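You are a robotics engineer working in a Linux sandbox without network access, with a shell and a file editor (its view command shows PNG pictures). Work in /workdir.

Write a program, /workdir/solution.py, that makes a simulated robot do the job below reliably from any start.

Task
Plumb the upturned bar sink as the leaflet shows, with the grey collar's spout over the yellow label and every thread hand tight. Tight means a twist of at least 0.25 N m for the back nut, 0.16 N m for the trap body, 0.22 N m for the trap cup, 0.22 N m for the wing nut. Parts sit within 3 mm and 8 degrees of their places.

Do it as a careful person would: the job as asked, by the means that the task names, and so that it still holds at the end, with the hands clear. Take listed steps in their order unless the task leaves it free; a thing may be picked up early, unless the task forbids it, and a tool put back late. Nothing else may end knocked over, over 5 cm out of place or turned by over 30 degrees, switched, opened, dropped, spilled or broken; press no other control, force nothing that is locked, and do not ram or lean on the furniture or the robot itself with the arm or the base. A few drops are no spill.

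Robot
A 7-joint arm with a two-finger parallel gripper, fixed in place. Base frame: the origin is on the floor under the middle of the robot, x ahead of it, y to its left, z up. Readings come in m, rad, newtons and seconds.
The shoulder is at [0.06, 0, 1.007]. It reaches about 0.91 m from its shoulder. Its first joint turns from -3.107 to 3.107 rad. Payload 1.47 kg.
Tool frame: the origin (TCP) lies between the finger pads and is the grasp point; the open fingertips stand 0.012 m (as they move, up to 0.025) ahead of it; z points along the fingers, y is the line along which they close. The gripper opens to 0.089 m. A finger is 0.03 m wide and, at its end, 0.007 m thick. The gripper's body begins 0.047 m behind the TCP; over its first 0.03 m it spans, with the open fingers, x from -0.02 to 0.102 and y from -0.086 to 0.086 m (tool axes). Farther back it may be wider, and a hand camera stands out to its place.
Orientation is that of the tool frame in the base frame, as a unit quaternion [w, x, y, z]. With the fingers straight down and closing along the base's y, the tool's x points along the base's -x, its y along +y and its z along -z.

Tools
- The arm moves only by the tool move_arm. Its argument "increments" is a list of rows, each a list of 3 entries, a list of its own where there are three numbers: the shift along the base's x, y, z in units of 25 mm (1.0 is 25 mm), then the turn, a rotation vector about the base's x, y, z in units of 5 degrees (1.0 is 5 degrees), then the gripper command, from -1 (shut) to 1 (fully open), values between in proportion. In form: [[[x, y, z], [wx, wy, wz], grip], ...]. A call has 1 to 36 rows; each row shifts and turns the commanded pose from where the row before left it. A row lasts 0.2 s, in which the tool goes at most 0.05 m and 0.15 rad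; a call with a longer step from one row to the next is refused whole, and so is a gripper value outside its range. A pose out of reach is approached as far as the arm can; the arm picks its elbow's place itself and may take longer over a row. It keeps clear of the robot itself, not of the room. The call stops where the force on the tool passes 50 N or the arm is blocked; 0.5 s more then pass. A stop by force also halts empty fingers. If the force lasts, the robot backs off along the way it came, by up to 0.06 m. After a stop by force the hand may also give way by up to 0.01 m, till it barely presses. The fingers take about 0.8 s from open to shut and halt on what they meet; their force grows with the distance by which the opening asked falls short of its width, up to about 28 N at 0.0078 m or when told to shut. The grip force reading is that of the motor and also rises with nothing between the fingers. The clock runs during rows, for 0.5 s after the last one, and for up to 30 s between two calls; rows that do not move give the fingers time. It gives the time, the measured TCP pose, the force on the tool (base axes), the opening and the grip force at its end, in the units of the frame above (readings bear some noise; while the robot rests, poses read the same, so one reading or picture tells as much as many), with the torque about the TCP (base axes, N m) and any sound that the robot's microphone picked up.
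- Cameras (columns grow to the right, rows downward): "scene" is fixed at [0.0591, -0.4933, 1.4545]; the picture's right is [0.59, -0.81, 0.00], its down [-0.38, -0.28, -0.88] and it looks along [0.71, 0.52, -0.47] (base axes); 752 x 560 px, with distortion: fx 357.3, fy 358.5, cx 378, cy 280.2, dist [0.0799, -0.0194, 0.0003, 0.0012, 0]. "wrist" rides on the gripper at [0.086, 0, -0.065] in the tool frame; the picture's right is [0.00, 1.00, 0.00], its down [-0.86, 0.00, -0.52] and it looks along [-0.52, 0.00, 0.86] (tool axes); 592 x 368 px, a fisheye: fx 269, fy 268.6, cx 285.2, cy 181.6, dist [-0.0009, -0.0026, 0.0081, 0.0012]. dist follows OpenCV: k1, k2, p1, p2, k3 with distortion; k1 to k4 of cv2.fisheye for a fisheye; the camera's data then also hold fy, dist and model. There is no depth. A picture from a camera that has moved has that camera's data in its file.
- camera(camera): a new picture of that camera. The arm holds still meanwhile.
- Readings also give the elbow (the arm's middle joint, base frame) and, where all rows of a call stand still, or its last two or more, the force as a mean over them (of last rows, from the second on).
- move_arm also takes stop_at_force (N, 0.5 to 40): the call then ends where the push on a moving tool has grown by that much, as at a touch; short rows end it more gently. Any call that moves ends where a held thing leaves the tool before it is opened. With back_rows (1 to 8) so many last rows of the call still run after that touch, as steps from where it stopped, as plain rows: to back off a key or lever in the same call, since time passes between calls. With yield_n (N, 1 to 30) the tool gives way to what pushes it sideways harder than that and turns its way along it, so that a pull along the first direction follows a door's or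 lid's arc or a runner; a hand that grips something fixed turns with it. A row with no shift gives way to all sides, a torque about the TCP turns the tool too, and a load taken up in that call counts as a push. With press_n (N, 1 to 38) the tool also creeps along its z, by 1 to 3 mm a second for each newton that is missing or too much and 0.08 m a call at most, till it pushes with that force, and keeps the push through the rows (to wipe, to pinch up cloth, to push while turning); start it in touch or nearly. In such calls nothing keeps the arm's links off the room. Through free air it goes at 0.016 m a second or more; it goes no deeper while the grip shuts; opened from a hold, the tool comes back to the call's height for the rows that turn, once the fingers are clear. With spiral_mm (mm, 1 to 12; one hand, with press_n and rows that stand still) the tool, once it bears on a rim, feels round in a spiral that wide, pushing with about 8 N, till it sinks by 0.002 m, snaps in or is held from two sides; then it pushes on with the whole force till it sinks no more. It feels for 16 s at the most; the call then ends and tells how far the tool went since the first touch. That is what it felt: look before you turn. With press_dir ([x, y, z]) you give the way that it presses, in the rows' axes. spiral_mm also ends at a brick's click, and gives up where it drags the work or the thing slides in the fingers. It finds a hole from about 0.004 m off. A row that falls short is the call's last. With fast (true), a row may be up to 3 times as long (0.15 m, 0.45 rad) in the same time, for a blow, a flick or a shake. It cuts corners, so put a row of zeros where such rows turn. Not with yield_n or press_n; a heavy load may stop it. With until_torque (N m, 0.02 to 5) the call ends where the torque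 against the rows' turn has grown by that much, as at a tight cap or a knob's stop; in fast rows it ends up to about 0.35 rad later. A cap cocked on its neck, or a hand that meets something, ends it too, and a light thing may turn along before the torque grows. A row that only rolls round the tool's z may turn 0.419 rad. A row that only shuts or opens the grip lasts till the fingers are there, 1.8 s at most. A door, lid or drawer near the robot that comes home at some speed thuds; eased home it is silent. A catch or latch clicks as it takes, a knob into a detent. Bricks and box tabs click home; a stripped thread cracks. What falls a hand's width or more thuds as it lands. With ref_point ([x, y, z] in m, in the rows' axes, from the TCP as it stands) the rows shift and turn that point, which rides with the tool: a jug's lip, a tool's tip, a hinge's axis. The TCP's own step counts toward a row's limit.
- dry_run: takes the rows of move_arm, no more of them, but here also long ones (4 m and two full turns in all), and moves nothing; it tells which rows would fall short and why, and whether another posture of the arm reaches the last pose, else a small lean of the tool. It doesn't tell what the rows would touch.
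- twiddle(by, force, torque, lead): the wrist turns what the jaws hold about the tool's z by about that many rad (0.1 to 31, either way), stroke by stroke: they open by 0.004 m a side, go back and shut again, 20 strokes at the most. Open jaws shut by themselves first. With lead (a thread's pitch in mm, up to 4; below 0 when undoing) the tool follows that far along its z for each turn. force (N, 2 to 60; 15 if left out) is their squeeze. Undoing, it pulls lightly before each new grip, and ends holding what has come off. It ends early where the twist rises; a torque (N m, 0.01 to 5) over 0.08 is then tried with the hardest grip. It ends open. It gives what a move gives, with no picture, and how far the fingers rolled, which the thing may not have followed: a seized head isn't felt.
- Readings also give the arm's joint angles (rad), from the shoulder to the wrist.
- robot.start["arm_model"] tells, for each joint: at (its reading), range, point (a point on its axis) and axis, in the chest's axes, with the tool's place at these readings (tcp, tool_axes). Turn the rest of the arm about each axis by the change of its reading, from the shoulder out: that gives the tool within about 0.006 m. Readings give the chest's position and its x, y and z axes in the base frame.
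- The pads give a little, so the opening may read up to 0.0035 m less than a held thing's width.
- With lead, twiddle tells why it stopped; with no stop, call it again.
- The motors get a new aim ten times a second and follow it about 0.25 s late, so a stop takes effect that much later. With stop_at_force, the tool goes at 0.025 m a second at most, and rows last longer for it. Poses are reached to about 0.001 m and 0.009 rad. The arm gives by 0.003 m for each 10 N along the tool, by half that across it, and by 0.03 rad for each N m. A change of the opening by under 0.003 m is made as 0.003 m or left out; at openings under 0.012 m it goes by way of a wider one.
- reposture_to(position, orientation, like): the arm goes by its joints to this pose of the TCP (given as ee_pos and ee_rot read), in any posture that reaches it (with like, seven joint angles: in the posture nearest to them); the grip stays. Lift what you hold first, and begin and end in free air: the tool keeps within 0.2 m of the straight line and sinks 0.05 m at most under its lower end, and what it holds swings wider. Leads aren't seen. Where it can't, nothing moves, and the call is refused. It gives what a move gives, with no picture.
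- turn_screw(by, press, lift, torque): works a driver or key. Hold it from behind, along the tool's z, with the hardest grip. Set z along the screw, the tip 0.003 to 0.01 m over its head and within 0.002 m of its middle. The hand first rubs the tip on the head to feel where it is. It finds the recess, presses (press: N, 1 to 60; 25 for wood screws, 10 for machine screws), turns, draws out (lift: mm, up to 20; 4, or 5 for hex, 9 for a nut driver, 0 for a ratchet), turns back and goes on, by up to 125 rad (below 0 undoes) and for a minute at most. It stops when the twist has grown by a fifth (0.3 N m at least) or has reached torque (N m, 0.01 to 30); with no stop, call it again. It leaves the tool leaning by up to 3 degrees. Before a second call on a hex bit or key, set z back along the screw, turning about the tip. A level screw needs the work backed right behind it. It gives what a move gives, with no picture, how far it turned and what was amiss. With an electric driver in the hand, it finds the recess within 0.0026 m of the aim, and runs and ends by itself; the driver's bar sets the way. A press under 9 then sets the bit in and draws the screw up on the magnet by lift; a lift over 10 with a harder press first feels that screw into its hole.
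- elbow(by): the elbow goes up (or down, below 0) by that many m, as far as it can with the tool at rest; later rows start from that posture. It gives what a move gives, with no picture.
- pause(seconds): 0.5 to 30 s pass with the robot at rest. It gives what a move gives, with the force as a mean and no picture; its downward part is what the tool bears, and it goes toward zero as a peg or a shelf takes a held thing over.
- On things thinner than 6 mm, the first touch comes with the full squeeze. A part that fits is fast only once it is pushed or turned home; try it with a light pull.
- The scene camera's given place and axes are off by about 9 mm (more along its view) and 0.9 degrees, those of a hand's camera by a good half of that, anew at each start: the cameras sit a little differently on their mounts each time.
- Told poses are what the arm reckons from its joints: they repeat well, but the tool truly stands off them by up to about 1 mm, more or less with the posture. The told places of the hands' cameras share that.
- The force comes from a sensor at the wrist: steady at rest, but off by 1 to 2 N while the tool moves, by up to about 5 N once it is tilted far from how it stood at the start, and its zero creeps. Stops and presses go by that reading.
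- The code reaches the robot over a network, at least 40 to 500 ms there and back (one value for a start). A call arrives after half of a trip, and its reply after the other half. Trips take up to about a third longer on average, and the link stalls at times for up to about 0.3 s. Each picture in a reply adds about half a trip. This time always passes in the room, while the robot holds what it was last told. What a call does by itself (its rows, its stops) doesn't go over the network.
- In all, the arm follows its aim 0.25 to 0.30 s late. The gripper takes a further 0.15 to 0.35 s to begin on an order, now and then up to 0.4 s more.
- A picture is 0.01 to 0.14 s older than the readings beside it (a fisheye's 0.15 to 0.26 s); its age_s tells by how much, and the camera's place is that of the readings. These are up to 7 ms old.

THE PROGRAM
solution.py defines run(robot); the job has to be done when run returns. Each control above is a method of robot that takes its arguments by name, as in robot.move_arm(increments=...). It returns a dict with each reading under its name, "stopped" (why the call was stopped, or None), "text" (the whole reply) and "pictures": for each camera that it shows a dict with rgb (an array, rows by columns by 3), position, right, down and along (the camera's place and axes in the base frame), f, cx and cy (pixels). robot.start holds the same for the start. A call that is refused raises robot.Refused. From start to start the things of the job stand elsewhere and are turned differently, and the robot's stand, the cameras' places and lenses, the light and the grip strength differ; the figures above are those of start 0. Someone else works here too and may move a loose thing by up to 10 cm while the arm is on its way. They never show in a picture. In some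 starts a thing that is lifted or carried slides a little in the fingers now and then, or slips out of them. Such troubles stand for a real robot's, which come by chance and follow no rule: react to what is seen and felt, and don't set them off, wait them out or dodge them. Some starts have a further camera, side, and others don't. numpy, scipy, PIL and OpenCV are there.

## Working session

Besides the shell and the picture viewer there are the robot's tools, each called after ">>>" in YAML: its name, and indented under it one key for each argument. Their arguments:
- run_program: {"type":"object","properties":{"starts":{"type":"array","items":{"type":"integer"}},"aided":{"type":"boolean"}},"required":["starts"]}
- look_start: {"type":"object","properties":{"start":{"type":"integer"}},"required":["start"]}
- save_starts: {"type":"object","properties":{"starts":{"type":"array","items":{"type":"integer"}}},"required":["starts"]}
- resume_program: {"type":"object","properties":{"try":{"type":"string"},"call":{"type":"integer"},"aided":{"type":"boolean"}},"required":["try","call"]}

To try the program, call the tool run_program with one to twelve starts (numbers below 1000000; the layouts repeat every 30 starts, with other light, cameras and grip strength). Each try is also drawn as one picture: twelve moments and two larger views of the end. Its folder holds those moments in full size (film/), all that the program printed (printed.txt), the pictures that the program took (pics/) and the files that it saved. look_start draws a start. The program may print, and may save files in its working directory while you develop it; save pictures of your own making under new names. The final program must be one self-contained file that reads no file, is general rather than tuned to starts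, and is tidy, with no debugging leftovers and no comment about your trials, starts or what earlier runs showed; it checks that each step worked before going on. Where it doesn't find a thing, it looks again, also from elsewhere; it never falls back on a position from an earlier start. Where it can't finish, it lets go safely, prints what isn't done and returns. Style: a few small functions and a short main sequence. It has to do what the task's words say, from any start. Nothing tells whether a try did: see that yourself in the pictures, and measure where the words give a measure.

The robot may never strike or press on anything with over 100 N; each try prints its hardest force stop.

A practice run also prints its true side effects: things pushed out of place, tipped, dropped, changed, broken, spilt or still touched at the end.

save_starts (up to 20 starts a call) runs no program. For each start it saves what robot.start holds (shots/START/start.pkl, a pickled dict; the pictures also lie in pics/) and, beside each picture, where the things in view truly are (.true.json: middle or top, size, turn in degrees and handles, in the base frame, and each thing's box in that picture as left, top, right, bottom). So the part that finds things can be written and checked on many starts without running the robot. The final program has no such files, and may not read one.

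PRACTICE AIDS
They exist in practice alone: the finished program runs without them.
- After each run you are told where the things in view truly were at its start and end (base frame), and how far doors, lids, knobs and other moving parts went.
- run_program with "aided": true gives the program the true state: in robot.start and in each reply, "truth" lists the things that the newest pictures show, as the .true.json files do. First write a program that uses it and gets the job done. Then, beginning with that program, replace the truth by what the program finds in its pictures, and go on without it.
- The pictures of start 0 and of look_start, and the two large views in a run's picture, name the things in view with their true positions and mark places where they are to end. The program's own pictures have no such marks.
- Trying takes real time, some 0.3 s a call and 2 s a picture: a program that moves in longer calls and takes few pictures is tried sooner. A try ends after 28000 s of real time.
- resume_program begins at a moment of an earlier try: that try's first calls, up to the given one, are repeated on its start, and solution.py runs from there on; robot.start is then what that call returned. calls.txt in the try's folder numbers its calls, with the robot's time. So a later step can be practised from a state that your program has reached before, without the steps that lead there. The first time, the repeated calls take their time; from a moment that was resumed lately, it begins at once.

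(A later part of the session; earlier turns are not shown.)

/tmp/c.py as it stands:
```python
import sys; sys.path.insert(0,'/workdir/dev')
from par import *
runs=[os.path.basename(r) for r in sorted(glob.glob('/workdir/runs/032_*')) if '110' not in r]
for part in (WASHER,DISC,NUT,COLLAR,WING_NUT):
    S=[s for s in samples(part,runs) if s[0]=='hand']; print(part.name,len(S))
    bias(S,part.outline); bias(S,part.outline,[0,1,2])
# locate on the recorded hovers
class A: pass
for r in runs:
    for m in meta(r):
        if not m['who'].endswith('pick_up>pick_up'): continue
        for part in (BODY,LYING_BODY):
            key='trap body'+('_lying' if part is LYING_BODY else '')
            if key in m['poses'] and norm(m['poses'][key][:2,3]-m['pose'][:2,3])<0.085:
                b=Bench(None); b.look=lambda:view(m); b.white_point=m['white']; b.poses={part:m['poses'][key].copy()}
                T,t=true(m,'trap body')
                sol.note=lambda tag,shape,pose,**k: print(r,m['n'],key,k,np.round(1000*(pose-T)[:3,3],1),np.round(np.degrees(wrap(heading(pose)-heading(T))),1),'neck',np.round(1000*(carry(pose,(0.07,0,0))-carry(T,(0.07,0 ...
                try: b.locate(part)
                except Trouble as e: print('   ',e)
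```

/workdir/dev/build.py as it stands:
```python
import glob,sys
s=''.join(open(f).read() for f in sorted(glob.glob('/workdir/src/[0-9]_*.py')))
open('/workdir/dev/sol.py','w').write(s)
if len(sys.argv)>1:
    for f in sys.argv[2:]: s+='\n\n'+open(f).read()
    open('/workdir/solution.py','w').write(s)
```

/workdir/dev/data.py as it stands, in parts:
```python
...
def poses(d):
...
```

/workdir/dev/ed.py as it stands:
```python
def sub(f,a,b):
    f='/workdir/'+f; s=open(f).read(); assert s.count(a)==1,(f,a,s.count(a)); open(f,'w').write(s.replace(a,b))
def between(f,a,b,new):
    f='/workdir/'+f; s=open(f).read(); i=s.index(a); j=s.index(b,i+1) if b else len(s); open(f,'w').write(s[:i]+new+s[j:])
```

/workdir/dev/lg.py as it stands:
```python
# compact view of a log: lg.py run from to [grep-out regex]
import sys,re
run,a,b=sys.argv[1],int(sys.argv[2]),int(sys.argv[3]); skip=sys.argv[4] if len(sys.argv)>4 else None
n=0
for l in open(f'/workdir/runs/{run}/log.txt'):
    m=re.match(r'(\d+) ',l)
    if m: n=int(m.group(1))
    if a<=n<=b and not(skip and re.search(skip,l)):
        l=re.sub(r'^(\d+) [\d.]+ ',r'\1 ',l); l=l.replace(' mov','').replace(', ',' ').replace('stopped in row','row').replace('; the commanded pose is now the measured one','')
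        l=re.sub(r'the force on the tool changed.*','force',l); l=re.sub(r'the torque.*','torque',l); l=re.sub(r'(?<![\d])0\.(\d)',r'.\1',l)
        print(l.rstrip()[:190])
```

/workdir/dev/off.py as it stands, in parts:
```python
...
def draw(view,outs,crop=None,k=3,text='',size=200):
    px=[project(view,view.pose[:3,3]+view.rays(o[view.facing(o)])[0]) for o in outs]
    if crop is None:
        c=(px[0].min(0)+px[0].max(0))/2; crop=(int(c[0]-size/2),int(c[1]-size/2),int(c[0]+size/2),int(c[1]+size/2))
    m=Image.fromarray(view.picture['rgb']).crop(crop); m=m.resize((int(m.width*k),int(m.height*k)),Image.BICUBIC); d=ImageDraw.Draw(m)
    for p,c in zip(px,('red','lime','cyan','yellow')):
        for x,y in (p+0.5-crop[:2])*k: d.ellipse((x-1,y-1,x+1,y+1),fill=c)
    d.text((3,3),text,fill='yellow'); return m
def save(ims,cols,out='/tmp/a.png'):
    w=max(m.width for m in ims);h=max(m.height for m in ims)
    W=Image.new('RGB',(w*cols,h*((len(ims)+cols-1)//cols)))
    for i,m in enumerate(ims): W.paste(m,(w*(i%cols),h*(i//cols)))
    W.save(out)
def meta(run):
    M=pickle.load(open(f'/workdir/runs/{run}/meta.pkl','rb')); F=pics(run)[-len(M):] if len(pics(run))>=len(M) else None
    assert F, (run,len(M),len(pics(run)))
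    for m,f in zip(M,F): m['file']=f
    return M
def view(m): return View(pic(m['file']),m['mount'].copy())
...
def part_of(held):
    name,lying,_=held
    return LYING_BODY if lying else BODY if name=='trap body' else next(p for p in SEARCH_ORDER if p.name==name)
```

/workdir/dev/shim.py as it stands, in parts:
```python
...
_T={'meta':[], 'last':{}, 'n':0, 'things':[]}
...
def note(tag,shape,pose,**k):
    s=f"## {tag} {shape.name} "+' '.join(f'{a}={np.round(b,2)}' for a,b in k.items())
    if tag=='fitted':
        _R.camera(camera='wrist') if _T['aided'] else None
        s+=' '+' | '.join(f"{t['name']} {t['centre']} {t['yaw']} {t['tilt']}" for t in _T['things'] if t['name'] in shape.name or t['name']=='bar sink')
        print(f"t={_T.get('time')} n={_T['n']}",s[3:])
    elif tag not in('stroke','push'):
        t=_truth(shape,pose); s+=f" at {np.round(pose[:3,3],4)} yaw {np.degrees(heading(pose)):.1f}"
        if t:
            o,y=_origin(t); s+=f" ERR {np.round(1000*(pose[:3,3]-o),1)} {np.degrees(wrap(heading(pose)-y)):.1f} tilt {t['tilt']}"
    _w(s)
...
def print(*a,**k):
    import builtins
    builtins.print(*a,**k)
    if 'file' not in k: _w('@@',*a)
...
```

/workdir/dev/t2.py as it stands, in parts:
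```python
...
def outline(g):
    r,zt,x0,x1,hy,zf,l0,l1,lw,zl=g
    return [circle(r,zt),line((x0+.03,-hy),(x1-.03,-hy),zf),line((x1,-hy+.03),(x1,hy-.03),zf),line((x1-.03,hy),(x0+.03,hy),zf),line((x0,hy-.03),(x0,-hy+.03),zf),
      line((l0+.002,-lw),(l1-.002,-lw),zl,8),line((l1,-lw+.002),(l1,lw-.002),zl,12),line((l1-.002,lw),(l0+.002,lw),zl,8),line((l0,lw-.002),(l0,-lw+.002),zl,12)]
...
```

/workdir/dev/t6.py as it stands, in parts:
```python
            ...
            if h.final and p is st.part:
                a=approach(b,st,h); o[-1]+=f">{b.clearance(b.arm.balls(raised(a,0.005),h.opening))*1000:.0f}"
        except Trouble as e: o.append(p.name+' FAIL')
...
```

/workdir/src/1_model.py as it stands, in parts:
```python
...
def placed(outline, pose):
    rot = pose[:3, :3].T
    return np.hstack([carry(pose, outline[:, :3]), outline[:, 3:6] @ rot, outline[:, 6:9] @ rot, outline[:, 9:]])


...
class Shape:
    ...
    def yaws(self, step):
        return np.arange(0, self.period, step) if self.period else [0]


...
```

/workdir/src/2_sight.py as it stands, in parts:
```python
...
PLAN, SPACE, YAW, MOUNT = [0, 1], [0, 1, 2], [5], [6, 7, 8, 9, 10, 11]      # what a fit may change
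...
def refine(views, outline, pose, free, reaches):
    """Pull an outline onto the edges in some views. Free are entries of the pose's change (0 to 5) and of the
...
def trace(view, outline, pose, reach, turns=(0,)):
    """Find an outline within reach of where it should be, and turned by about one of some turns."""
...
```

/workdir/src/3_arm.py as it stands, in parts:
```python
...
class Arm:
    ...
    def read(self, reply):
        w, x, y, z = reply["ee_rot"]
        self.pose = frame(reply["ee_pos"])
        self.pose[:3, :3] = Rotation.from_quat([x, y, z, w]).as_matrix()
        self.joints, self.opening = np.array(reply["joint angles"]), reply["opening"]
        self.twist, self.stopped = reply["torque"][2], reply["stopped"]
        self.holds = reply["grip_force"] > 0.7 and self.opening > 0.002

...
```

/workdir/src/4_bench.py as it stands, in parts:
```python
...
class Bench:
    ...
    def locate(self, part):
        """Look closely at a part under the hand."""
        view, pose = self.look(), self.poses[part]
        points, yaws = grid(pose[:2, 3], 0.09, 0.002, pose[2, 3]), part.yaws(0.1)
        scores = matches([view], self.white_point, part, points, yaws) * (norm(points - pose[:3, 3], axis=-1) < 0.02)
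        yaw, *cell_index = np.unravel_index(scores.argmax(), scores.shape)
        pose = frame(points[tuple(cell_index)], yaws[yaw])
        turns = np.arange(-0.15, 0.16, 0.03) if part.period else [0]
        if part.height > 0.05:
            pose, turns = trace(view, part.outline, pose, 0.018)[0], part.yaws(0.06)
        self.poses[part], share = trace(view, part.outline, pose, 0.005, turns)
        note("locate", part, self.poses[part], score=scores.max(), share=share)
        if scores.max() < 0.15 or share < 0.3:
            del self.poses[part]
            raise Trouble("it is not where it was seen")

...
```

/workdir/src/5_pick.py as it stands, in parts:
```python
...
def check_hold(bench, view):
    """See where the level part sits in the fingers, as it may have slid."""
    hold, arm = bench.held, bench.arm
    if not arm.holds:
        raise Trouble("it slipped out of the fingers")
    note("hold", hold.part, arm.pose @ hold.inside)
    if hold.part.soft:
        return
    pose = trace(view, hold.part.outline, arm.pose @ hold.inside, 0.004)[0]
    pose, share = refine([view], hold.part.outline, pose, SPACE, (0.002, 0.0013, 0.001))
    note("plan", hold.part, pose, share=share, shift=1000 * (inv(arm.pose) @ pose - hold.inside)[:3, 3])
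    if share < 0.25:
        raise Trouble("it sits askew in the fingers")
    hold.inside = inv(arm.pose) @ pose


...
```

View /tmp/a.png

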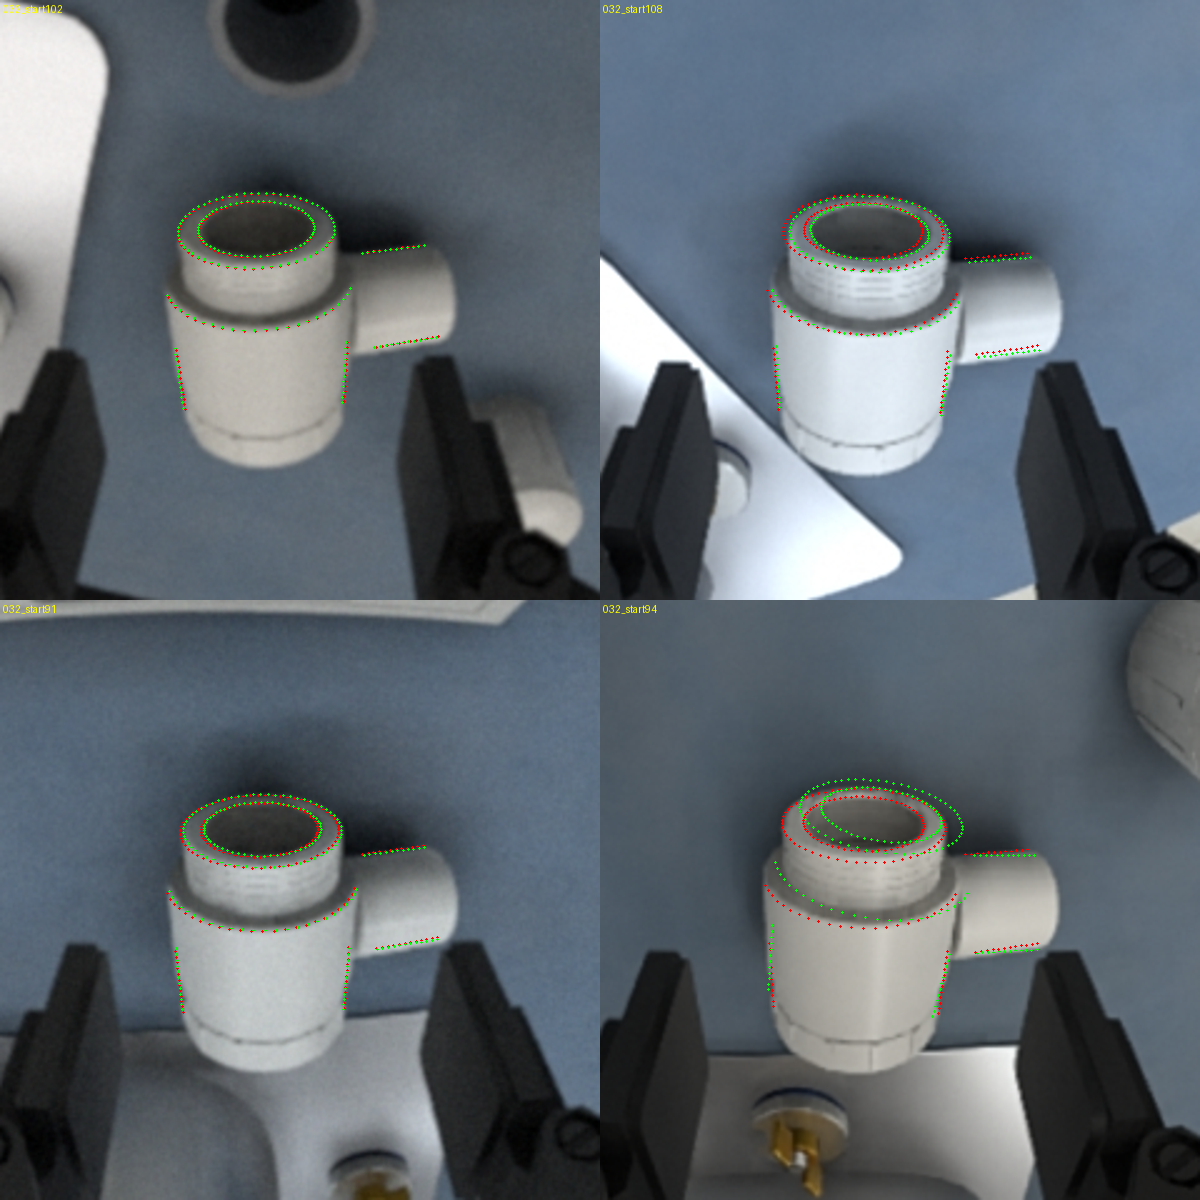

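```bash
cd /workdir/dev && cat > /tmp/p.py <<'E'
from ed import *
B='src/4_bench.py'
sub(B,'''        if part.height > 0.05:
            pose, turns = trace(view, part.outline, pose, 0.018)[0], part.yaws(0.06)
        self.poses[part], share = trace(view, part.outline, pose, 0.005, turns)''','''        if part.height > 0.025:
            pose, turns = trace(view, part.outline, pose, 0.018)[0], part.yaws(0.05)
        self.poses[part], share = trace(view, part.outline, pose, 0.007, turns)''')
P='src/5_pick.py'
sub(P,'''    pose = trace(view, hold.part.outline, arm.pose @ hold.inside, 0.004)[0]
    pose, share = refine([view], hold.part.outline, pose, SPACE, (0.002, 0.0013, 0.001))
''','''    level = trace(view, hold.part.outline, arm.pose @ hold.inside, 0.005)
    sunk = refine([view], hold.part.outline, level[0], SPACE, (0.002, 0.0013, 0.001))
    pose, share = sunk if abs(sunk[0] - level[0])[2, 3] > 0.002 and sunk[1] > level[1] else level
''')
E
PYTHONPATH=. python3 /tmp/p.py && cd .. && python3 dev/build.py x dev/shim.py && python3 /tmp/c.py | tail -9 && sed -i 's/b.clearance(b.arm.balls(raised(a,0.005),h.opening))/b.clearance(b.arm.balls(raised(a,0.005),h.opening),() if st.post else (SINK,))/' dev/t6.py && cd dev && (timeout 500 python3 t6.py $(seq 0 14) > /tmp/o1 & timeout 500 python3 t6.py $(seq 15 29) > /tmp/o2; wait); grep -c FAIL /tmp/o1 /tmp/o2; tail -n 15 /tmp/o1 | cut -c1-220
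```

```text
032_start102 484 trap body_lying {'score': np.float64(0.5738768893055033), 'share': np.float64(0.4427083333333333)} [0.  0.9 0. ] -0.6 neck [0.3 0.2 0. ]
032_start102 512 trap body {'score': np.float64(0.48626196001157074), 'share': np.float64(0.725609756097561)} [-0.2 -1.1  0. ] -0.6 neck [ 0.4 -1.5  0. ]
032_start108 564 trap body_lying {'score': np.float64(0.5437489867988301), 'share': np.float64(0.6010362694300518)} [-0.9 -0.4  0. ] -0.9 neck [-1.5 -1.3  0. ]
032_start91 479 trap body_lying {'score': np.float64(0.5393472854158357), 'share': np.float64(0.7253886010362695)} [0.3 0.4 0. ] -1.0 neck [ 0.2 -0.8  0. ]
032_start91 513 trap body {'score': np.float64(0.3916678190965867), 'share': np.float64(0.6646341463414634)} [-0.6 -0.9  0. ] 0.5 neck [-0.  -0.6  0. ]
032_start91 562 trap body {'score': np.float64(0.39398362285073424), 'share': np.float64(0.6257668711656442)} [-0.5 -0.8  0. ] 1.0 neck [ 0.5 -0.3  0. ]
032_start94 551 trap body_lying {'score': np.float64(0.5774472843028801), 'share': np.float64(0.5677083333333334)} [ 0.6 -0.1  0. ] -0.8 neck [-0.4 -0.1  0. ]
032_start94 573 trap body {'score': np.float64(0.42816389242053854), 'share': np.float64(0.7116564417177914)} [ 0.9 -0.4  0. ] 0.6 neck [ 1.6 -0.   0. ]
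032_start94 620 trap body {'score': np.float64(0.4328088225138283), 'share': np.float64(0.6319018404907976)} [ 1.  -0.3  0. ] 0.2 neck [ 1.3 -0.2  0. ]
/tmp/o1:0
/tmp/o2:0
0 wash/0/11>8 disc/0/17>13 nut/0/13>1 gask/0/5>156 coll/0/23>144 gask/0/42>156 nut*/15/67 body*/0/16 seal/0/82>220 tube/0/43>230 cup/0/79>253 3
1 wash/0/11>8 disc/0/71>13 nut/0/74>1 gask/0/5>162 coll*/36/26 gask/0/41>162 nut*/5/31 body/0/86 seal/0/80>235 tube/0/63>243 cup*/5/101 5
2 wash/0/11>8 disc/0/31>13 nut/0/37>1 gask/0/5>175 coll*/5/52 gask/0/41>175 nut/0/36>164 body/0/13 seal/0/82>216 tube/0/46>221 cup/0/33>234 3
3 wash/0/11>8 disc/0/66>13 nut/0/19>1 gask/0/6>174 coll*/10/46 gask/0/41>174 nut/0/17>164 body/0/13 seal/0/82>233 tube/0/64>243 cup/0/102>263 3
4 wash/0/10>8 disc/0/31>13 nut*/36/12 gask/0/5>178 coll*/5/25 gask/0/41>178 nut*/5/31 body/0/27 seal/0/78>230 tube/0/75>238 cup/0/102>260 3
5 wash/0/10>8 disc/0/60>13 nut/0/19>1 gask/0/5>182 coll/0/49>142 gask/0/42>182 nut*/15/69 body/0/86 seal/0/82>218 tube/0/69>223 cup/0/67>292 3
6 wash/0/10>8 disc/0/36>13 nut/0/17>1 gask/0/4>164 coll*/10/40 gask/0/40>164 nut/0/50>152 body/0/48 seal/0/82>208 tube/0/23>219 cup/0/17>235 2
7 wash/0/11>8 disc/0/22>13 nut/0/74>1 gask/0/5>165 coll*/10/48 gask/0/41>165 nut/0/51>155 body/0/39 seal/0/80>204 tube/0/38>214 cup/0/102>259 2
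8 wash/0/10>8 disc/0/29>13 nut/0/53>1 gask/0/6>188 coll/0/36>168 gask/0/42>188 nut*/22/59 body/0/14 seal/0/82>238 tube/0/79>249 cup/0/67>262 3
9 wash/0/11>8 disc/0/71>13 nut/0/74>1 gask/0/5>175 coll*/5/71 gask/0/41>175 nut/0/69>164 body/0/31 seal/0/82>235 tube/0/61>244 cup/0/47>263 2
10 wash/0/11>8 disc/0/19>13 nut/0/74>1 gask/0/5>178 coll/0/42>153 gask/0/41>178 nut*/22/67 body/0/49 seal/0/82>215 tube/0/39>226 cup/0/102>273 3
11 wash/0/11>8 disc/0/16>13 nut/0/13>1 gask/0/5>201 coll/0/25>181 gask/0/41>201 nut*/10/45 body/0/32 seal/0/82>249 tube/0/74>258 cup/0/102>277 3
12 wash/0/11>8 disc/0/36>13 nut*/10/4 gask/0/5>187 coll/0/28>175 gask/0/42>187 nut/0/65>173 body/0/23 seal/0/77>237 tube/0/59>246 cup/0/102>267 2
13 wash/0/10>8 disc/0/67>13 nut/0/74>1 gask/0/5>197 coll*/10/64 gask/0/41>197 nut*/5/69 body/0/63 seal/0/82>245 tube/0/125>254 cup/0/89>274 3
14 wash/0/11>8 disc/0/43>13 nut/0/42>1 gask/0/5>201 coll*/36/28 gask/0/42>201 nut*/5/46 body/0/33 seal/0/82>249 tube/0/125>258 cup/0/64>277 5
```

```bash
cd /workdir && python3 - <<'E'
s=open('dev/shim.py').read()
s=s.replace('''        print(f"t={_T.get('time')} n={_T['n']}",s[3:])\n''','''        s+=f" t={_T.get('time')} n={_T['n']}"\n''')
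open('dev/shim.py','w').write(s)
E
python3 dev/build.py x dev/shim.py
```

```text
(no output)
```

>>> run_program:
  starts: [120,121,124,132,138,145]
  aided: true

```text
start 120: the program ran to its end; ended at 1273 s after 692 calls; force stops 0; side effects: none; picture: runs/034_start120/film.png
truly, at the start (base frame, m): bar sink middle [0.669, 0.109, 0.818], turned 85.0 degrees; black gasket middle [0.462, 0.439, 0.758], turned -86.0 degrees; overflow collar middle [0.688, 0.331, 0.749], turned -160.0 degrees; black gasket middle [0.467, 0.363, 0.758], turned -86.0 degrees; dip tube middle [0.599, -0.135, 0.777], turned 4.0 degrees; red seal middle [0.537, 0.445, 0.758], turned -86.0 degrees; blue washer middle [0.543, 0.369, 0.758], turned -86.0 degrees; clamp disc middle [0.66, -0.232, 0.744], turned -144.0 degrees; back nut middle [0.677, 0.454, 0.746], turned 168.0 degrees; trap body middle [0.706, -0.113, 0.765], turned 11.0 degrees; trap cup middle [0.507, -0.146, 0.768], turned 95.0 degrees; wing nut middle [0.483, -0.233, 0.75], turned 23.0 degrees; seal rest middle [0.502, 0.404, 0.748], turned -86.0 degrees
truly, at the end (base frame, m): bar sink middle [0.668, 0.108, 0.818], turned 85.0 degrees; black gasket middle [0.665, 0.073, 0.865], turned -178.0 degrees; overflow collar middle [0.664, 0.06, 0.854], turned 83.0 degrees; black gasket middle [0.666, 0.073, 0.842], turned -177.0 degrees; dip tube middle [0.599, -0.135, 0.777], turned 4.0 degrees; red seal middle [0.633, -0.389, 0.742], turned 24.0 degrees; clamp disc middle [0.679, 0.218, 0.752], turned -26.0 degrees; back nut middle [0.665, 0.074, 0.874], turned 72.0 degrees; trap body middle [0.681, 0.074, 0.92], turned -89.0 degrees; trap cup middle [0.507, -0.146, 0.768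], turned 95.0 degrees
red seal: it slipped out of the fingers
red seal: it is not in sight
red seal: it slipped out of the fingers
red seal: the fingers did not close on it
Stopped: it could not be put on. Not done: red seal, dip tube, trap cup

start 121: the program crashed; ended at 1013 s after 700 calls; force stops 1, the hardest at 50 N; side effects: trap seal is still touched; picture: runs/034_start121/film.png
truly, at the start (base frame, m): bar sink middle [0.474, 0.237, 0.818], turned -89.0 degrees; black gasket middle [0.402, 0.537, 0.758], turned -91.0 degrees; overflow collar middle [0.52, 0.652, 0.749], turned -38.0 degrees; black gasket middle [0.4, 0.461, 0.758], turned -91.0 degrees; dip tube middle [0.329, 0.042, 0.777], turned -28.0 degrees; red seal middle [0.478, 0.535, 0.758], turned -91.0 degrees; blue washer middle [0.476, 0.459, 0.758], turned -91.0 degrees; clamp disc middle [0.608, -0.094, 0.744], turned -147.0 degrees; back nut middle [0.41, 0.626, 0.746], turned -99.0 degrees; trap body middle [0.653, 0.155, 0.765], turned -93.0 degrees; trap cup middle [0.782, 0.008, 0.768], turned 150.0 degrees; wing nut middle [0.479, -0.048, 0.75], turned 82.0 degrees
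truly, at the end (base frame, m): bar sink middle [0.472, 0.238, 0.818], turned -92.0 degrees; black gasket middle [0.472, 0.273, 0.865], turned -167.0 degrees; overflow collar middle [0.473, 0.286, 0.854], turned -93.0 degrees; black gasket middle [0.473, 0.273, 0.842], turned -154.0 degrees; dip tube middle [0.329, 0.042, 0.777], turned -28.0 degrees; red seal middle [0.645, -0.235, 1.024], turned 157.0 degrees; blue washer middle [0.469, 0.128, 0.746], turned 87.0 degrees; clamp disc middle [0.468, 0.129, 0.752], turned 139.0 degrees; back nut middle [0.473, 0.273, 0.874], turned 144.0 degrees; trap body middle [0.457, 0.271, 0.92], turned 96.0 degrees; trap cup middle [0.782, 0.008, 0.768], turned 150.0 degrees; wing nut middle [0.469, 0.128, 0.767], turned -60.0 degrees
clamp disc: it is not where it was seen
trap body: a move was refused (it found no way there; nothing moved)
trap body: a move was refused (it found no way there; nothing moved)
trap body: a move was refused (it found no way there; nothing moved)
red seal: it slipped out of the fingers
red seal: it slipped out of the fingers
Traceback (most recent call last):
  File "solution.py", line 1254, in run
    _run(_R)
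    ~~~~^^^^
  File "solution.py", line 1182, in run
    fit(bench, to_do[0])
    ~~~^^^^^^^^^^^^^^^^^
  File "solution.py", line 1162, in fit
    put_on(bench, step)
    ~~~~~~^^^^^^^^^^^^^
  File "solution.py", line 1015, in put_on
    fetch(bench, step)
    ~~~~~^^^^^^^^^^^^^
  File "solution.py", line 919, in fetch
    pick_up(bench, step, part)
    ~~~~~~~^^^^^^^^^^^^^^^^^^^
  File "solution.py", line 1245, in pick_up
    _pick(bench,step,part)
    ~~~~~^^^^^^^^^^^^^^^^^
  File "solution.py", line 840, in pick_up
    arm, hold = bench.arm, hover(bench, step, part)
                           ~~~~~^^^^^^^^^^^^^^^^^^^
  File "solution.py", line 828, in hover
    hold, seen = choose_hold(bench, step, part), heading(bench.poses[part])
                 ~~~~~~~~~~~^^^^^^^^^^^^^^^^^^^
  File "solution.py", line 819, in choose_hold
    if (arm.reaches(tool) and arm.reaches(over_part(hold, tool)) and bench.clearance(arm.balls(tool, hold.opening), but) > 0.002
                                                                                     ~~~~~~~~~^^^^^^^^^^^^^^^^^^^^
  File "solution.py", line 469, in balls
    _, pivots, axes = self.chain(self.posture(goal))
                      ~~~~~~~~~~^^^^^^^^^^^^^^^^^^^^
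  File "solution.py", line 433, in chain
    turns = Rotation.from_rotvec(self.axes * (joints - self.zero)[:, None]).as_matrix()
                                              ~~~~~~~^~~~~~~~~~~
TypeError: unsupported operand type(s) for -: 'NoneType' and 'float'

start 124: the program ran to its end; ended at 783 s after 570 calls; force stops 0; side effects: none; picture: runs/034_start124/film.png
truly, at the start (base frame, m): bar sink middle [0.51, 0.199, 0.818], turned -88.0 degrees; black gasket middle [0.417, 0.498, 0.758], turned -97.0 degrees; overflow collar middle [0.457, 0.591, 0.749], turned -11.0 degrees; black gasket middle [0.408, 0.423, 0.758], turned -97.0 degrees; dip tube middle [0.637, -0.029, 0.777], turned -100.0 degrees; red seal middle [0.492, 0.49, 0.758], turned -97.0 degrees; blue washer middle [0.484, 0.414, 0.758], turned -97.0 degrees; clamp disc middle [0.69, 0.066, 0.744], turned -111.0 degrees; back nut middle [0.594, 0.494, 0.746], turned 178.0 degrees; trap body middle [0.472, -0.034, 0.765], turned 178.0 degrees; trap cup middle [0.374, -0.112, 0.768], turned -178.0 degrees; wing nut middle [0.586, -0.07, 0.75], turned 115.0 degrees; seal rest middle [0.45, 0.456, 0.748], turned -97.0 degrees
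truly, at the end (base frame, m): bar sink middle [0.509, 0.199, 0.818], turned -89.0 degrees; black gasket middle [0.509, 0.234, 0.865], turned -157.0 degrees; overflow collar middle [0.509, 0.248, 0.854], turned -90.0 degrees; black gasket middle [0.509, 0.234, 0.842], turned -157.0 degrees; dip tube middle [0.637, -0.029, 0.777], turned -100.0 degrees; red seal middle [0.492, 0.49, 0.758], turned -97.0 degrees; blue washer middle [0.513, 0.089, 0.746], turned 87.0 degrees; clamp disc middle [0.512, 0.09, 0.752], turned 154.0 degrees; back nut middle [0.508, 0.234, 0.874], turned 96.0 degrees; trap body middle [0.456, -0.089, 0.765], turned 170.0 degrees; trap cup middle [0.374, -0.112, 0.768], turned -178.0 degrees; wing nut middle [0.512, 0.089, 0.767], turned 105.0 degrees
trap body: the hand did not get through (stopped in row 5: the held thing left the tool; the commanded pose is now the measured one)
trap body: the hand finds no room to take it
trap body: the hand finds no room to take it
trap body: the hand finds no room to take it
Stopped: it could not be put on. Not done: trap body, red seal, dip tube, trap cup

start 132: the program ran to its end; ended at 848 s after 620 calls; force stops 0; side effects: none; picture: runs/034_start132/film.png
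truly, at the start (base frame, m): bar sink middle [0.477, 0.195, 0.818], turned -90.0 degrees; black gasket middle [0.476, 0.499, 0.758], turned -86.0 degrees; overflow collar middle [0.662, 0.351, 0.749], turned -65.0 degrees; black gasket middle [0.482, 0.423, 0.758], turned -86.0 degrees; dip tube middle [0.62, 0.002, 0.777], turned 39.0 degrees; red seal middle [0.552, 0.505, 0.758], turned -86.0 degrees; blue washer middle [0.558, 0.429, 0.758], turned -86.0 degrees; clamp disc middle [0.65, 0.128, 0.744], turned -113.0 degrees; back nut middle [0.687, 0.226, 0.746], turned 24.0 degrees; trap body middle [0.521, -0.037, 0.765], turned -71.0 degrees; trap cup middle [0.464, -0.142, 0.768], turned 85.0 degrees; wing nut middle [0.536, -0.119, 0.75], turned 147.0 degrees
truly, at the end (base frame, m): bar sink middle [0.467, 0.277, 0.818], turned -86.0 degrees; black gasket middle [0.465, 0.311, 0.865], turned -149.0 degrees; overflow collar middle [0.464, 0.326, 0.854], turned -88.0 degrees; black gasket middle [0.464, 0.311, 0.842], turned -150.0 degrees; dip tube middle [0.62, 0.002, 0.777], turned 39.0 degrees; red seal middle [0.547, 0.547, 0.758], turned -87.0 degrees; clamp disc middle [0.473, 0.167, 0.752], turned 147.0 degrees; back nut middle [0.464, 0.312, 0.874], turned 93.0 degrees; trap body middle [0.584, -0.153, 0.765], turned -163.0 degrees; trap cup middle [0.464, -0.142, 0.768], turned 85.0 degrees; wing nut middle [0.474, 0.167, 0.767], turned 111.0 degrees
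clamp disc: the hand did not get through (stopped in row 5: the held thing left the tool; the commanded pose is now the measured one)
lower black gasket: it is not where it was seen
trap body: it is not where it was seen
trap body: it is not where it was seen
trap body: it is not where it was seen
trap body: the hand finds no room to take it
Stopped: it could not be put on. Not done: trap body, red seal, dip tube, trap cup

start 138: the program ran to its end; ended at 1217 s after 678 calls; force stops 0; side effects: none; picture: runs/034_start138/film.png
truly, at the start (base frame, m): bar sink middle [0.561, 0.159, 0.818], turned -90.0 degrees; black gasket middle [0.5, 0.438, 0.758], turned -90.0 degrees; overflow collar middle [0.664, 0.488, 0.749], turned -102.0 degrees; black gasket middle [0.5, 0.362, 0.758], turned -90.0 degrees; dip tube middle [0.813, -0.215, 0.777], turned 74.0 degrees; red seal middle [0.576, 0.438, 0.758], turned -90.0 degrees; blue washer middle [0.576, 0.362, 0.758], turned -90.0 degrees; clamp disc middle [0.752, 0.096, 0.744], turned -160.0 degrees; back nut middle [0.812, 0.415, 0.746], turned -77.0 degrees; trap body middle [0.589, -0.072, 0.765], turned -125.0 degrees; trap cup middle [0.678, -0.276, 0.768], turned 18.0 degrees; wing nut middle [0.763, -0.125, 0.75], turned -83.0 degrees; seal rest middle [0.538, 0.4, 0.748], turned -90.0 degrees
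truly, at the end (base frame, m): bar sink middle [0.556, 0.157, 0.818], turned -90.0 degrees; black gasket middle [0.557, 0.191, 0.865], turned -162.0 degrees; overflow collar middle [0.556, 0.207, 0.854], turned -91.0 degrees; black gasket middle [0.557, 0.192, 0.842], turned -157.0 degrees; red seal middle [0.598, 0.442, 0.757], turned -91.0 degrees; back nut middle [0.556, 0.192, 0.874], turned -151.0 degrees; trap body middle [0.549, 0.206, 0.92], turned 28.0 degrees; seal rest middle [0.541, 0.401, 0.748], turned -91.0 degrees
red seal: it slipped out of the fingers
red seal: it slipped out of the fingers
red seal: the fingers did not close on it
red seal: the fingers did not close on it
Stopped: it could not be put on. Not done: red seal, dip tube, trap cup

start 145: the program ran to its end; ended at 717 s after 463 calls; force stops 0; side effects: none; picture: runs/034_start145/film.png
truly, at the start (base frame, m): bar sink middle [0.577, 0.195, 0.818], turned -90.0 degrees; black gasket middle [0.519, 0.479, 0.758], turned -70.0 degrees; overflow collar middle [0.775, 0.223, 0.749], turned 85.0 degrees; black gasket middle [0.544, 0.408, 0.758], turned -70.0 degrees; dip tube middle [0.75, 0.092, 0.777], turned 147.0 degrees; red seal middle [0.59, 0.505, 0.758], turned -70.0 degrees; blue washer middle [0.616, 0.434, 0.758], turned -70.0 degrees; clamp disc middle [0.525, -0.127, 0.744], turned -19.0 degrees; back nut middle [0.754, 0.366, 0.746], turned -127.0 degrees; trap body middle [0.715, -0.087, 0.765], turned 81.0 degrees; trap cup middle [0.5, -0.007, 0.768], turned 94.0 degrees; wing nut middle [0.588, -0.037, 0.75], turned 134.0 degrees; seal rest middle [0.567, 0.457, 0.748], turned -70.0 degrees
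truly, at the end (base frame, m): bar sink middle [0.577, 0.195, 0.818], turned -90.0 degrees; black gasket middle [0.577, 0.23, 0.842], turned -153.0 degrees; overflow collar middle [0.577, 0.244, 0.854], turned -90.0 degrees; black gasket middle [0.45, -0.182, 0.742], turned 98.0 degrees; dip tube middle [0.75, 0.092, 0.777], turned 147.0 degrees; red seal middle [0.59, 0.505, 0.758], turned -70.0 degrees; clamp disc middle [0.577, 0.085, 0.752], turned -93.0 degrees; back nut middle [0.754, 0.366, 0.746], turned -127.0 degrees; trap body middle [0.715, -0.087, 0.765], turned 81.0 degrees; trap cup middle [0.5, -0.007, 0.768], turned 94.0 degrees; wing nut middle [0.576, 0.085, 0.767], turned 114.0 degrees; seal rest middle [0.567, 0.457, 0.748], turned -70.0 degrees
overflow collar: it slipped out of the fingers
upper black gasket: the hand did not get through (stopped in row 2: the held thing left the tool; the commanded pose is now the measured one)
upper black gasket: it slipped out of the fingers
upper black gasket: it slipped out of the fingers
upper black gasket: it slipped out of the fingers
Stopped: it could not be put on. Not done: upper black gasket, back nut, trap body, red seal, dip tube, trap cup
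```

```bash
cd /workdir; grep -n '@@' runs/034_start120/log.txt | cut -c1-100; n=$(grep -B1 'fitted trap body' runs/034_start120/log.txt | head -1 | cut -d' ' -f1); python3 dev/lg.py 034_start120 $n $((n+32)) 'look_round|survey'; echo; for r in 120 121 124 132 138 145; do grep -E '^## (took|hold) (red|upper|lower)' runs/034_start$r/log.txt | cut -c1-130; done
```

```text
679:@@ red seal: it slipped out of the fingers
705:@@ red seal: it is not in sight
758:@@ red seal: it slipped out of the fingers
797:@@ red seal: the fingers did not close on it
798:@@ Stopped: it could not be put on. Not done: red seal, dip tube, trap cup
562 note camera
## fitted trap body  bar sink [.668 .108 .818] 85.0 0 | trap body [.681 .074 .92] -89.0 0 t=1060.6 n=562
563 pick_up>pick_up>hover>travel [.6655 .0744 1.0205] y2.78 t0 j-2.53 F[.3 -.1 .3] T.01 o.0587 g.1
564 pick_up>pick_up>hover>travel [.6145 .0681 1.0207] y2.78 t0 j-2.56 F[.2 -.4 .5] T.01 o.0587 g.2
565 pick_up>pick_up>hover>travel rep [.4685 .3831 1.0206] y1.67 t0 j-.91 F[.5 -.5 .5] T.01 o.0587 g.2
566 pick_up>pick_up>hover>travel [.5365 .4471 1.0212] y1.67 t0 j-.91 F[.4 -.4 .5] T.0 o.0677 g.0
567 pick_up>pick_up>hover>travel [.537 .4469 .9706] y1.67 t0 j-.91 F[.4 -.3 1.0] T.01 o.0677 g.1
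568 pick_up>pick_up>hover>travel [.537 .4475 .8994] y1.67 t0 j-.90 F[.3 -.5 .4] T.01 o.0677 g.1
569 pick_up>pick_up>hover>travel [.5364 .4472 .8295] y1.67 t0 j-.91 F[-.1 -.4 .6] T.01 o.0677 g.0
570 pick_up>pick_up>hover>travel [.5367 .4472 .8299] y1.67 t0 j-.91 F[.0 -.4 .7] T.01 o.0677 g.2
571 pick_up>pick_up>hover camera
## locate red seal score=.51 share=.65 at [.5369 .4455 .756 ] yaw .0 ERR [-.1  .5  0. ] 86.0 tilt 0
572 pick_up>pick_up [.5365 .4457 .7962] y1.67 t0 j-.91 F[.3 -.5 .0] T.01 o.0677 g.0
573 pick_up>pick_up>settle [.537 .4458 .797] y1.67 t0 j-.91 F[.4 -.3 .6] T.01 o.0677 g.1
574 pick_up>pick_up>feel [.537 .4453 .7784] y1.67 t0 j-.91 F[.3 -.5 .4] T.01 o.0677 g.0
575 pick_up>pick_up>grip [.5371 .4453 .7779] y1.67 t0 j-.91 F[.5 -.3 .3] T.01 o.0385 g1.5
576 pick_up camera
## took red seal  at [.537  .4455 .756 ] yaw -.0 ERR [ 0.   .5 -3. ] 86.0 tilt 10
577 line_up>travel [.5366 .4451 .8468] y1.67 t0 j-.91 F[.5 -.5 -.2] T-.01 o.0385 g.7
578 line_up>travel [.5368 .4458 .9176] y1.67 t0 j-.91 F[.3 -.4 -.5] T.0 o.0385 g.8
579 line_up>travel [.5374 .4455 .9871] y1.67 t0 j-.91 F[.3 -.2 -.3] T.01 o.0385 g1.8
580 line_up>travel [.5378 .4456 1.0202] y1.67 t0 j-.91 F[.4 -.6 .7] T.0 o.0385 g1.2
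581 line_up>travel [.4699 .3827 1.0211] y1.67 t0 j-.91 F[.3 -.4 .4] T.01 o.0385 g1.0
582 line_up>travel rep [.6166 .0672 1.0224] y.12 t0 j.00 F[.5 -.7 .6] T.01 o.0385 g.4
583 line_up>travel [.617 .0683 1.0223] y.12 t0 j.00 F[.5 -.2 .5] T.01 o.0385 g.4
584 line_up camera
## track sink share=.62 at [.6653 .0741 .74  ] yaw 85.0 ERR [.4 1.  0. ] -.0 tilt 0
@@ red seal: it slipped out of the fingers

## took lower black gasket  at [0.4674 0.364  0.756 ] yaw -0.0 ERR [-0.6  1.   0.5] 86.0 tilt 0
## hold lower black gasket  at [0.6168 0.069  0.9412] yaw -88.4 ERR [ 0.8  1.  -0.3] 85.6 tilt 0
## took upper black gasket  at [0.4614 0.4399 0.756 ] yaw 0.0 ERR [-0.6  0.9  0.5] 86.0 tilt 0
## hold upper black gasket  at [0.6171 0.0693 0.9407] yaw -88.1 ERR [0.1 0.3 0.2] 85.9 tilt 0
## took red seal  at [0.537  0.4455 0.756 ] yaw -0.0 ERR [ 0.   0.5 -3. ] 86.0 tilt 10
## took red seal  at [ 0.6366 -0.3843  0.74  ] yaw 0.0 ERR [1.6 3.7 0. ] -23.0 tilt 0
## took lower black gasket  at [0.3997 0.4604 0.756 ] yaw 0.0 ERR [-1.3 -0.6  0.5] 91.0 tilt 0
## hold lower black gasket  at [0.4306 0.2455 0.9414] yaw -56.4 ERR [-1.4 -0.5 -0.1] 91.6 tilt 0
## took upper black gasket  at [0.4013 0.5367 0.756 ] yaw 0.0 ERR [-0.7 -0.3  0.5] 92.0 tilt 0
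## hold upper black gasket  at [0.431  0.2452 0.9417] yaw -56.5 ERR [-1.   0.2  0.2] 91.5 tilt 0
## took red seal  at [0.4775 0.5349 0.756 ] yaw -0.0 ERR [-1.5 -0.1 -0. ] 92.0 tilt 0
## took red seal  at [0.4787 0.5362 0.756 ] yaw 0.0 ERR [-1.3  0.2 -0. ] 91.0 tilt 0
## took lower black gasket  at [0.408  0.4226 0.756 ] yaw 0.0 ERR [-0.  -0.4 -0.5] 97.0 tilt 0
## hold lower black gasket  at [0.4656 0.21   0.9403] yaw -58.5 ERR [-0.4 -0.  -0.2] 97.5 tilt 0
## took upper black gasket  at [0.4167 0.4983 0.756 ] yaw 0.0 ERR [-0.3 -0.7  0.5] 97.0 tilt 0
## hold upper black gasket  at [0.4642 0.2112 0.9413] yaw -58.0 ERR [-0.8  0.2  0.8] 97.0 tilt 0
## took lower black gasket  at [0.4752 0.4652 0.756 ] yaw -0.0 ERR [-0.8  0.2 -0.5] 86.0 tilt 0
## hold lower black gasket  at [0.4249 0.2816 0.9412] yaw -58.1 ERR [-0.1  0.6 -0.3] 89.9 tilt 0
## took upper black gasket  at [0.4702 0.5406 0.756 ] yaw 0.0 ERR [-0.8 -0.4  0.5] 86.0 tilt 0
## hold upper black gasket  at [0.4253 0.2808 0.9412] yaw -58.5 ERR [-0.7 -0.2  0.7] 86.5 tilt 0
## took lower black gasket  at [0.4996 0.3616 0.756 ] yaw 0.0 ERR [-1.4 -0.4  0.5] 90.0 tilt 0
## hold lower black gasket  at [0.5136 0.1762 0.9404] yaw -68.6 ERR [-0.4 -0.8  0.9] 90.4 tilt 0
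## took upper black gasket  at [0.499  0.4376 0.756 ] yaw 0.0 ERR [-1.  -0.4  0.5] 90.0 tilt 0
## hold upper black gasket  at [0.5131 0.1759 0.9412] yaw -68.7 ERR [-0.9 -0.1 -0.3] 90.3 tilt 0
## took red seal  at [0.5748 0.4375 0.756 ] yaw 0.0 ERR [-1.2 -0.5 -0. ] 90.0 tilt 0
## took red seal  at [0.5819 0.4405 0.756 ] yaw -0.0 ERR [-1.1 -0.5 -0. ] 90.0 tilt 0
## took lower black gasket  at [0.5179 0.4786 0.756 ] yaw 0.0 ERR [-0.1 -0.4 -0.5] 70.0 tilt 0
## hold lower black gasket  at [0.5312 0.2102 0.9412] yaw -83.9 ERR [-0.8  0.2 -0.3] 70.1 tilt 0
## took upper black gasket  at [0.5441 0.4075 0.756 ] yaw -0.0 ERR [ 0.1 -0.5  0.5] 70.0 tilt 0
## took upper black gasket  at [ 0.4505 -0.1792  0.74  ] yaw -0.0 ERR [0.5 2.8 0.5] -98.0 tilt 0
## took upper black gasket  at [ 0.4492 -0.182   0.74  ] yaw 0.0 ERR [-0.8  0.   0.5] -98.0 tilt 0
## took upper black gasket  at [ 0.4498 -0.1816  0.74  ] yaw 0.0 ERR [-0.2  0.4  0.5] -98.0 tilt 0
```

```bash
cd /workdir && for r in 120 121 138 145 124; do echo == $r; grep -E -A1 '>grip|line_up>travel' runs/034_start$r/log.txt | grep -E ' o0.03[89]| o0.037' | sed -E 's/.* (o[0-9.]+) (g[0-9.]+).*/\2/' | tr '\n' ' '; echo; done; cat > /tmp/c2.py <<'E'
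import sys; sys.path.insert(0,'/workdir/dev')
from off import *
ims=[]
for r in ('034_start120','034_start121','034_start138','034_start145'):
    for m in meta(r):
        if m['held'] and (m['held'][0]=='red seal' or r.endswith('145') and 'gasket' in m['held'][0]):
            p=part_of(m['held']); ims.append(draw(view(m),[placed(p.outline[::4],m['pose']@m['held'][2])],k=1.3,size=230,text=f"{r} {m['n']} {m['who']}"))
save(ims[:20],5)
E
python3 /tmp/c2.py
```

```text
== 120
g1.9 g2.8 g2.3 g2.8 g2.7 g2.3 g2.0 g2.4 g2.4 g1.5 g0.7 g0.8 g1.8 g1.2 g1.0 g0.4 g0.4 g0.8 g0.1 g0.1 g0.1 g0.1 g0.0 g0.1 g0.0 g0.7 
== 121
g2.7 g1.7 g1.8 g1.6 g1.9 g2.5 g1.7 g1.8 g1.8 g1.8 g2.2 g2.2 g1.2 g0.1 g0.0 g0.0 g0.0 g0.0 g0.1 g0.0 g0.0 g0.8 g1.0 g0.7 g1.3 g1.0 g1.0 g0.8 g0.9 g1.2 g0.7 
== 138
g2.7 g2.8 g2.7 g2.4 g2.3 g2.9 g2.5 g2.5 g2.3 g2.3 g1.3 g0.1 g0.0 g0.1 g0.1 g0.1 g0.1 g0.1 g0.0 g2.3 g0.0 g0.1 g0.0 g0.0 g0.0 g0.1 g0.1 g0.3 g0.3 
== 145
g1.9 g2.3 g2.3 g2.6 g2.3 g2.5 g1.7 g2.0 g2.6 g2.1 g0.8 g0.1 g0.1 g0.1 g1.5 g0.1 g0.0 g0.0 g1.7 g0.1 g0.1 g0.0 
== 124
g2.4 g1.9 g2.4 g1.9 g1.9 
```

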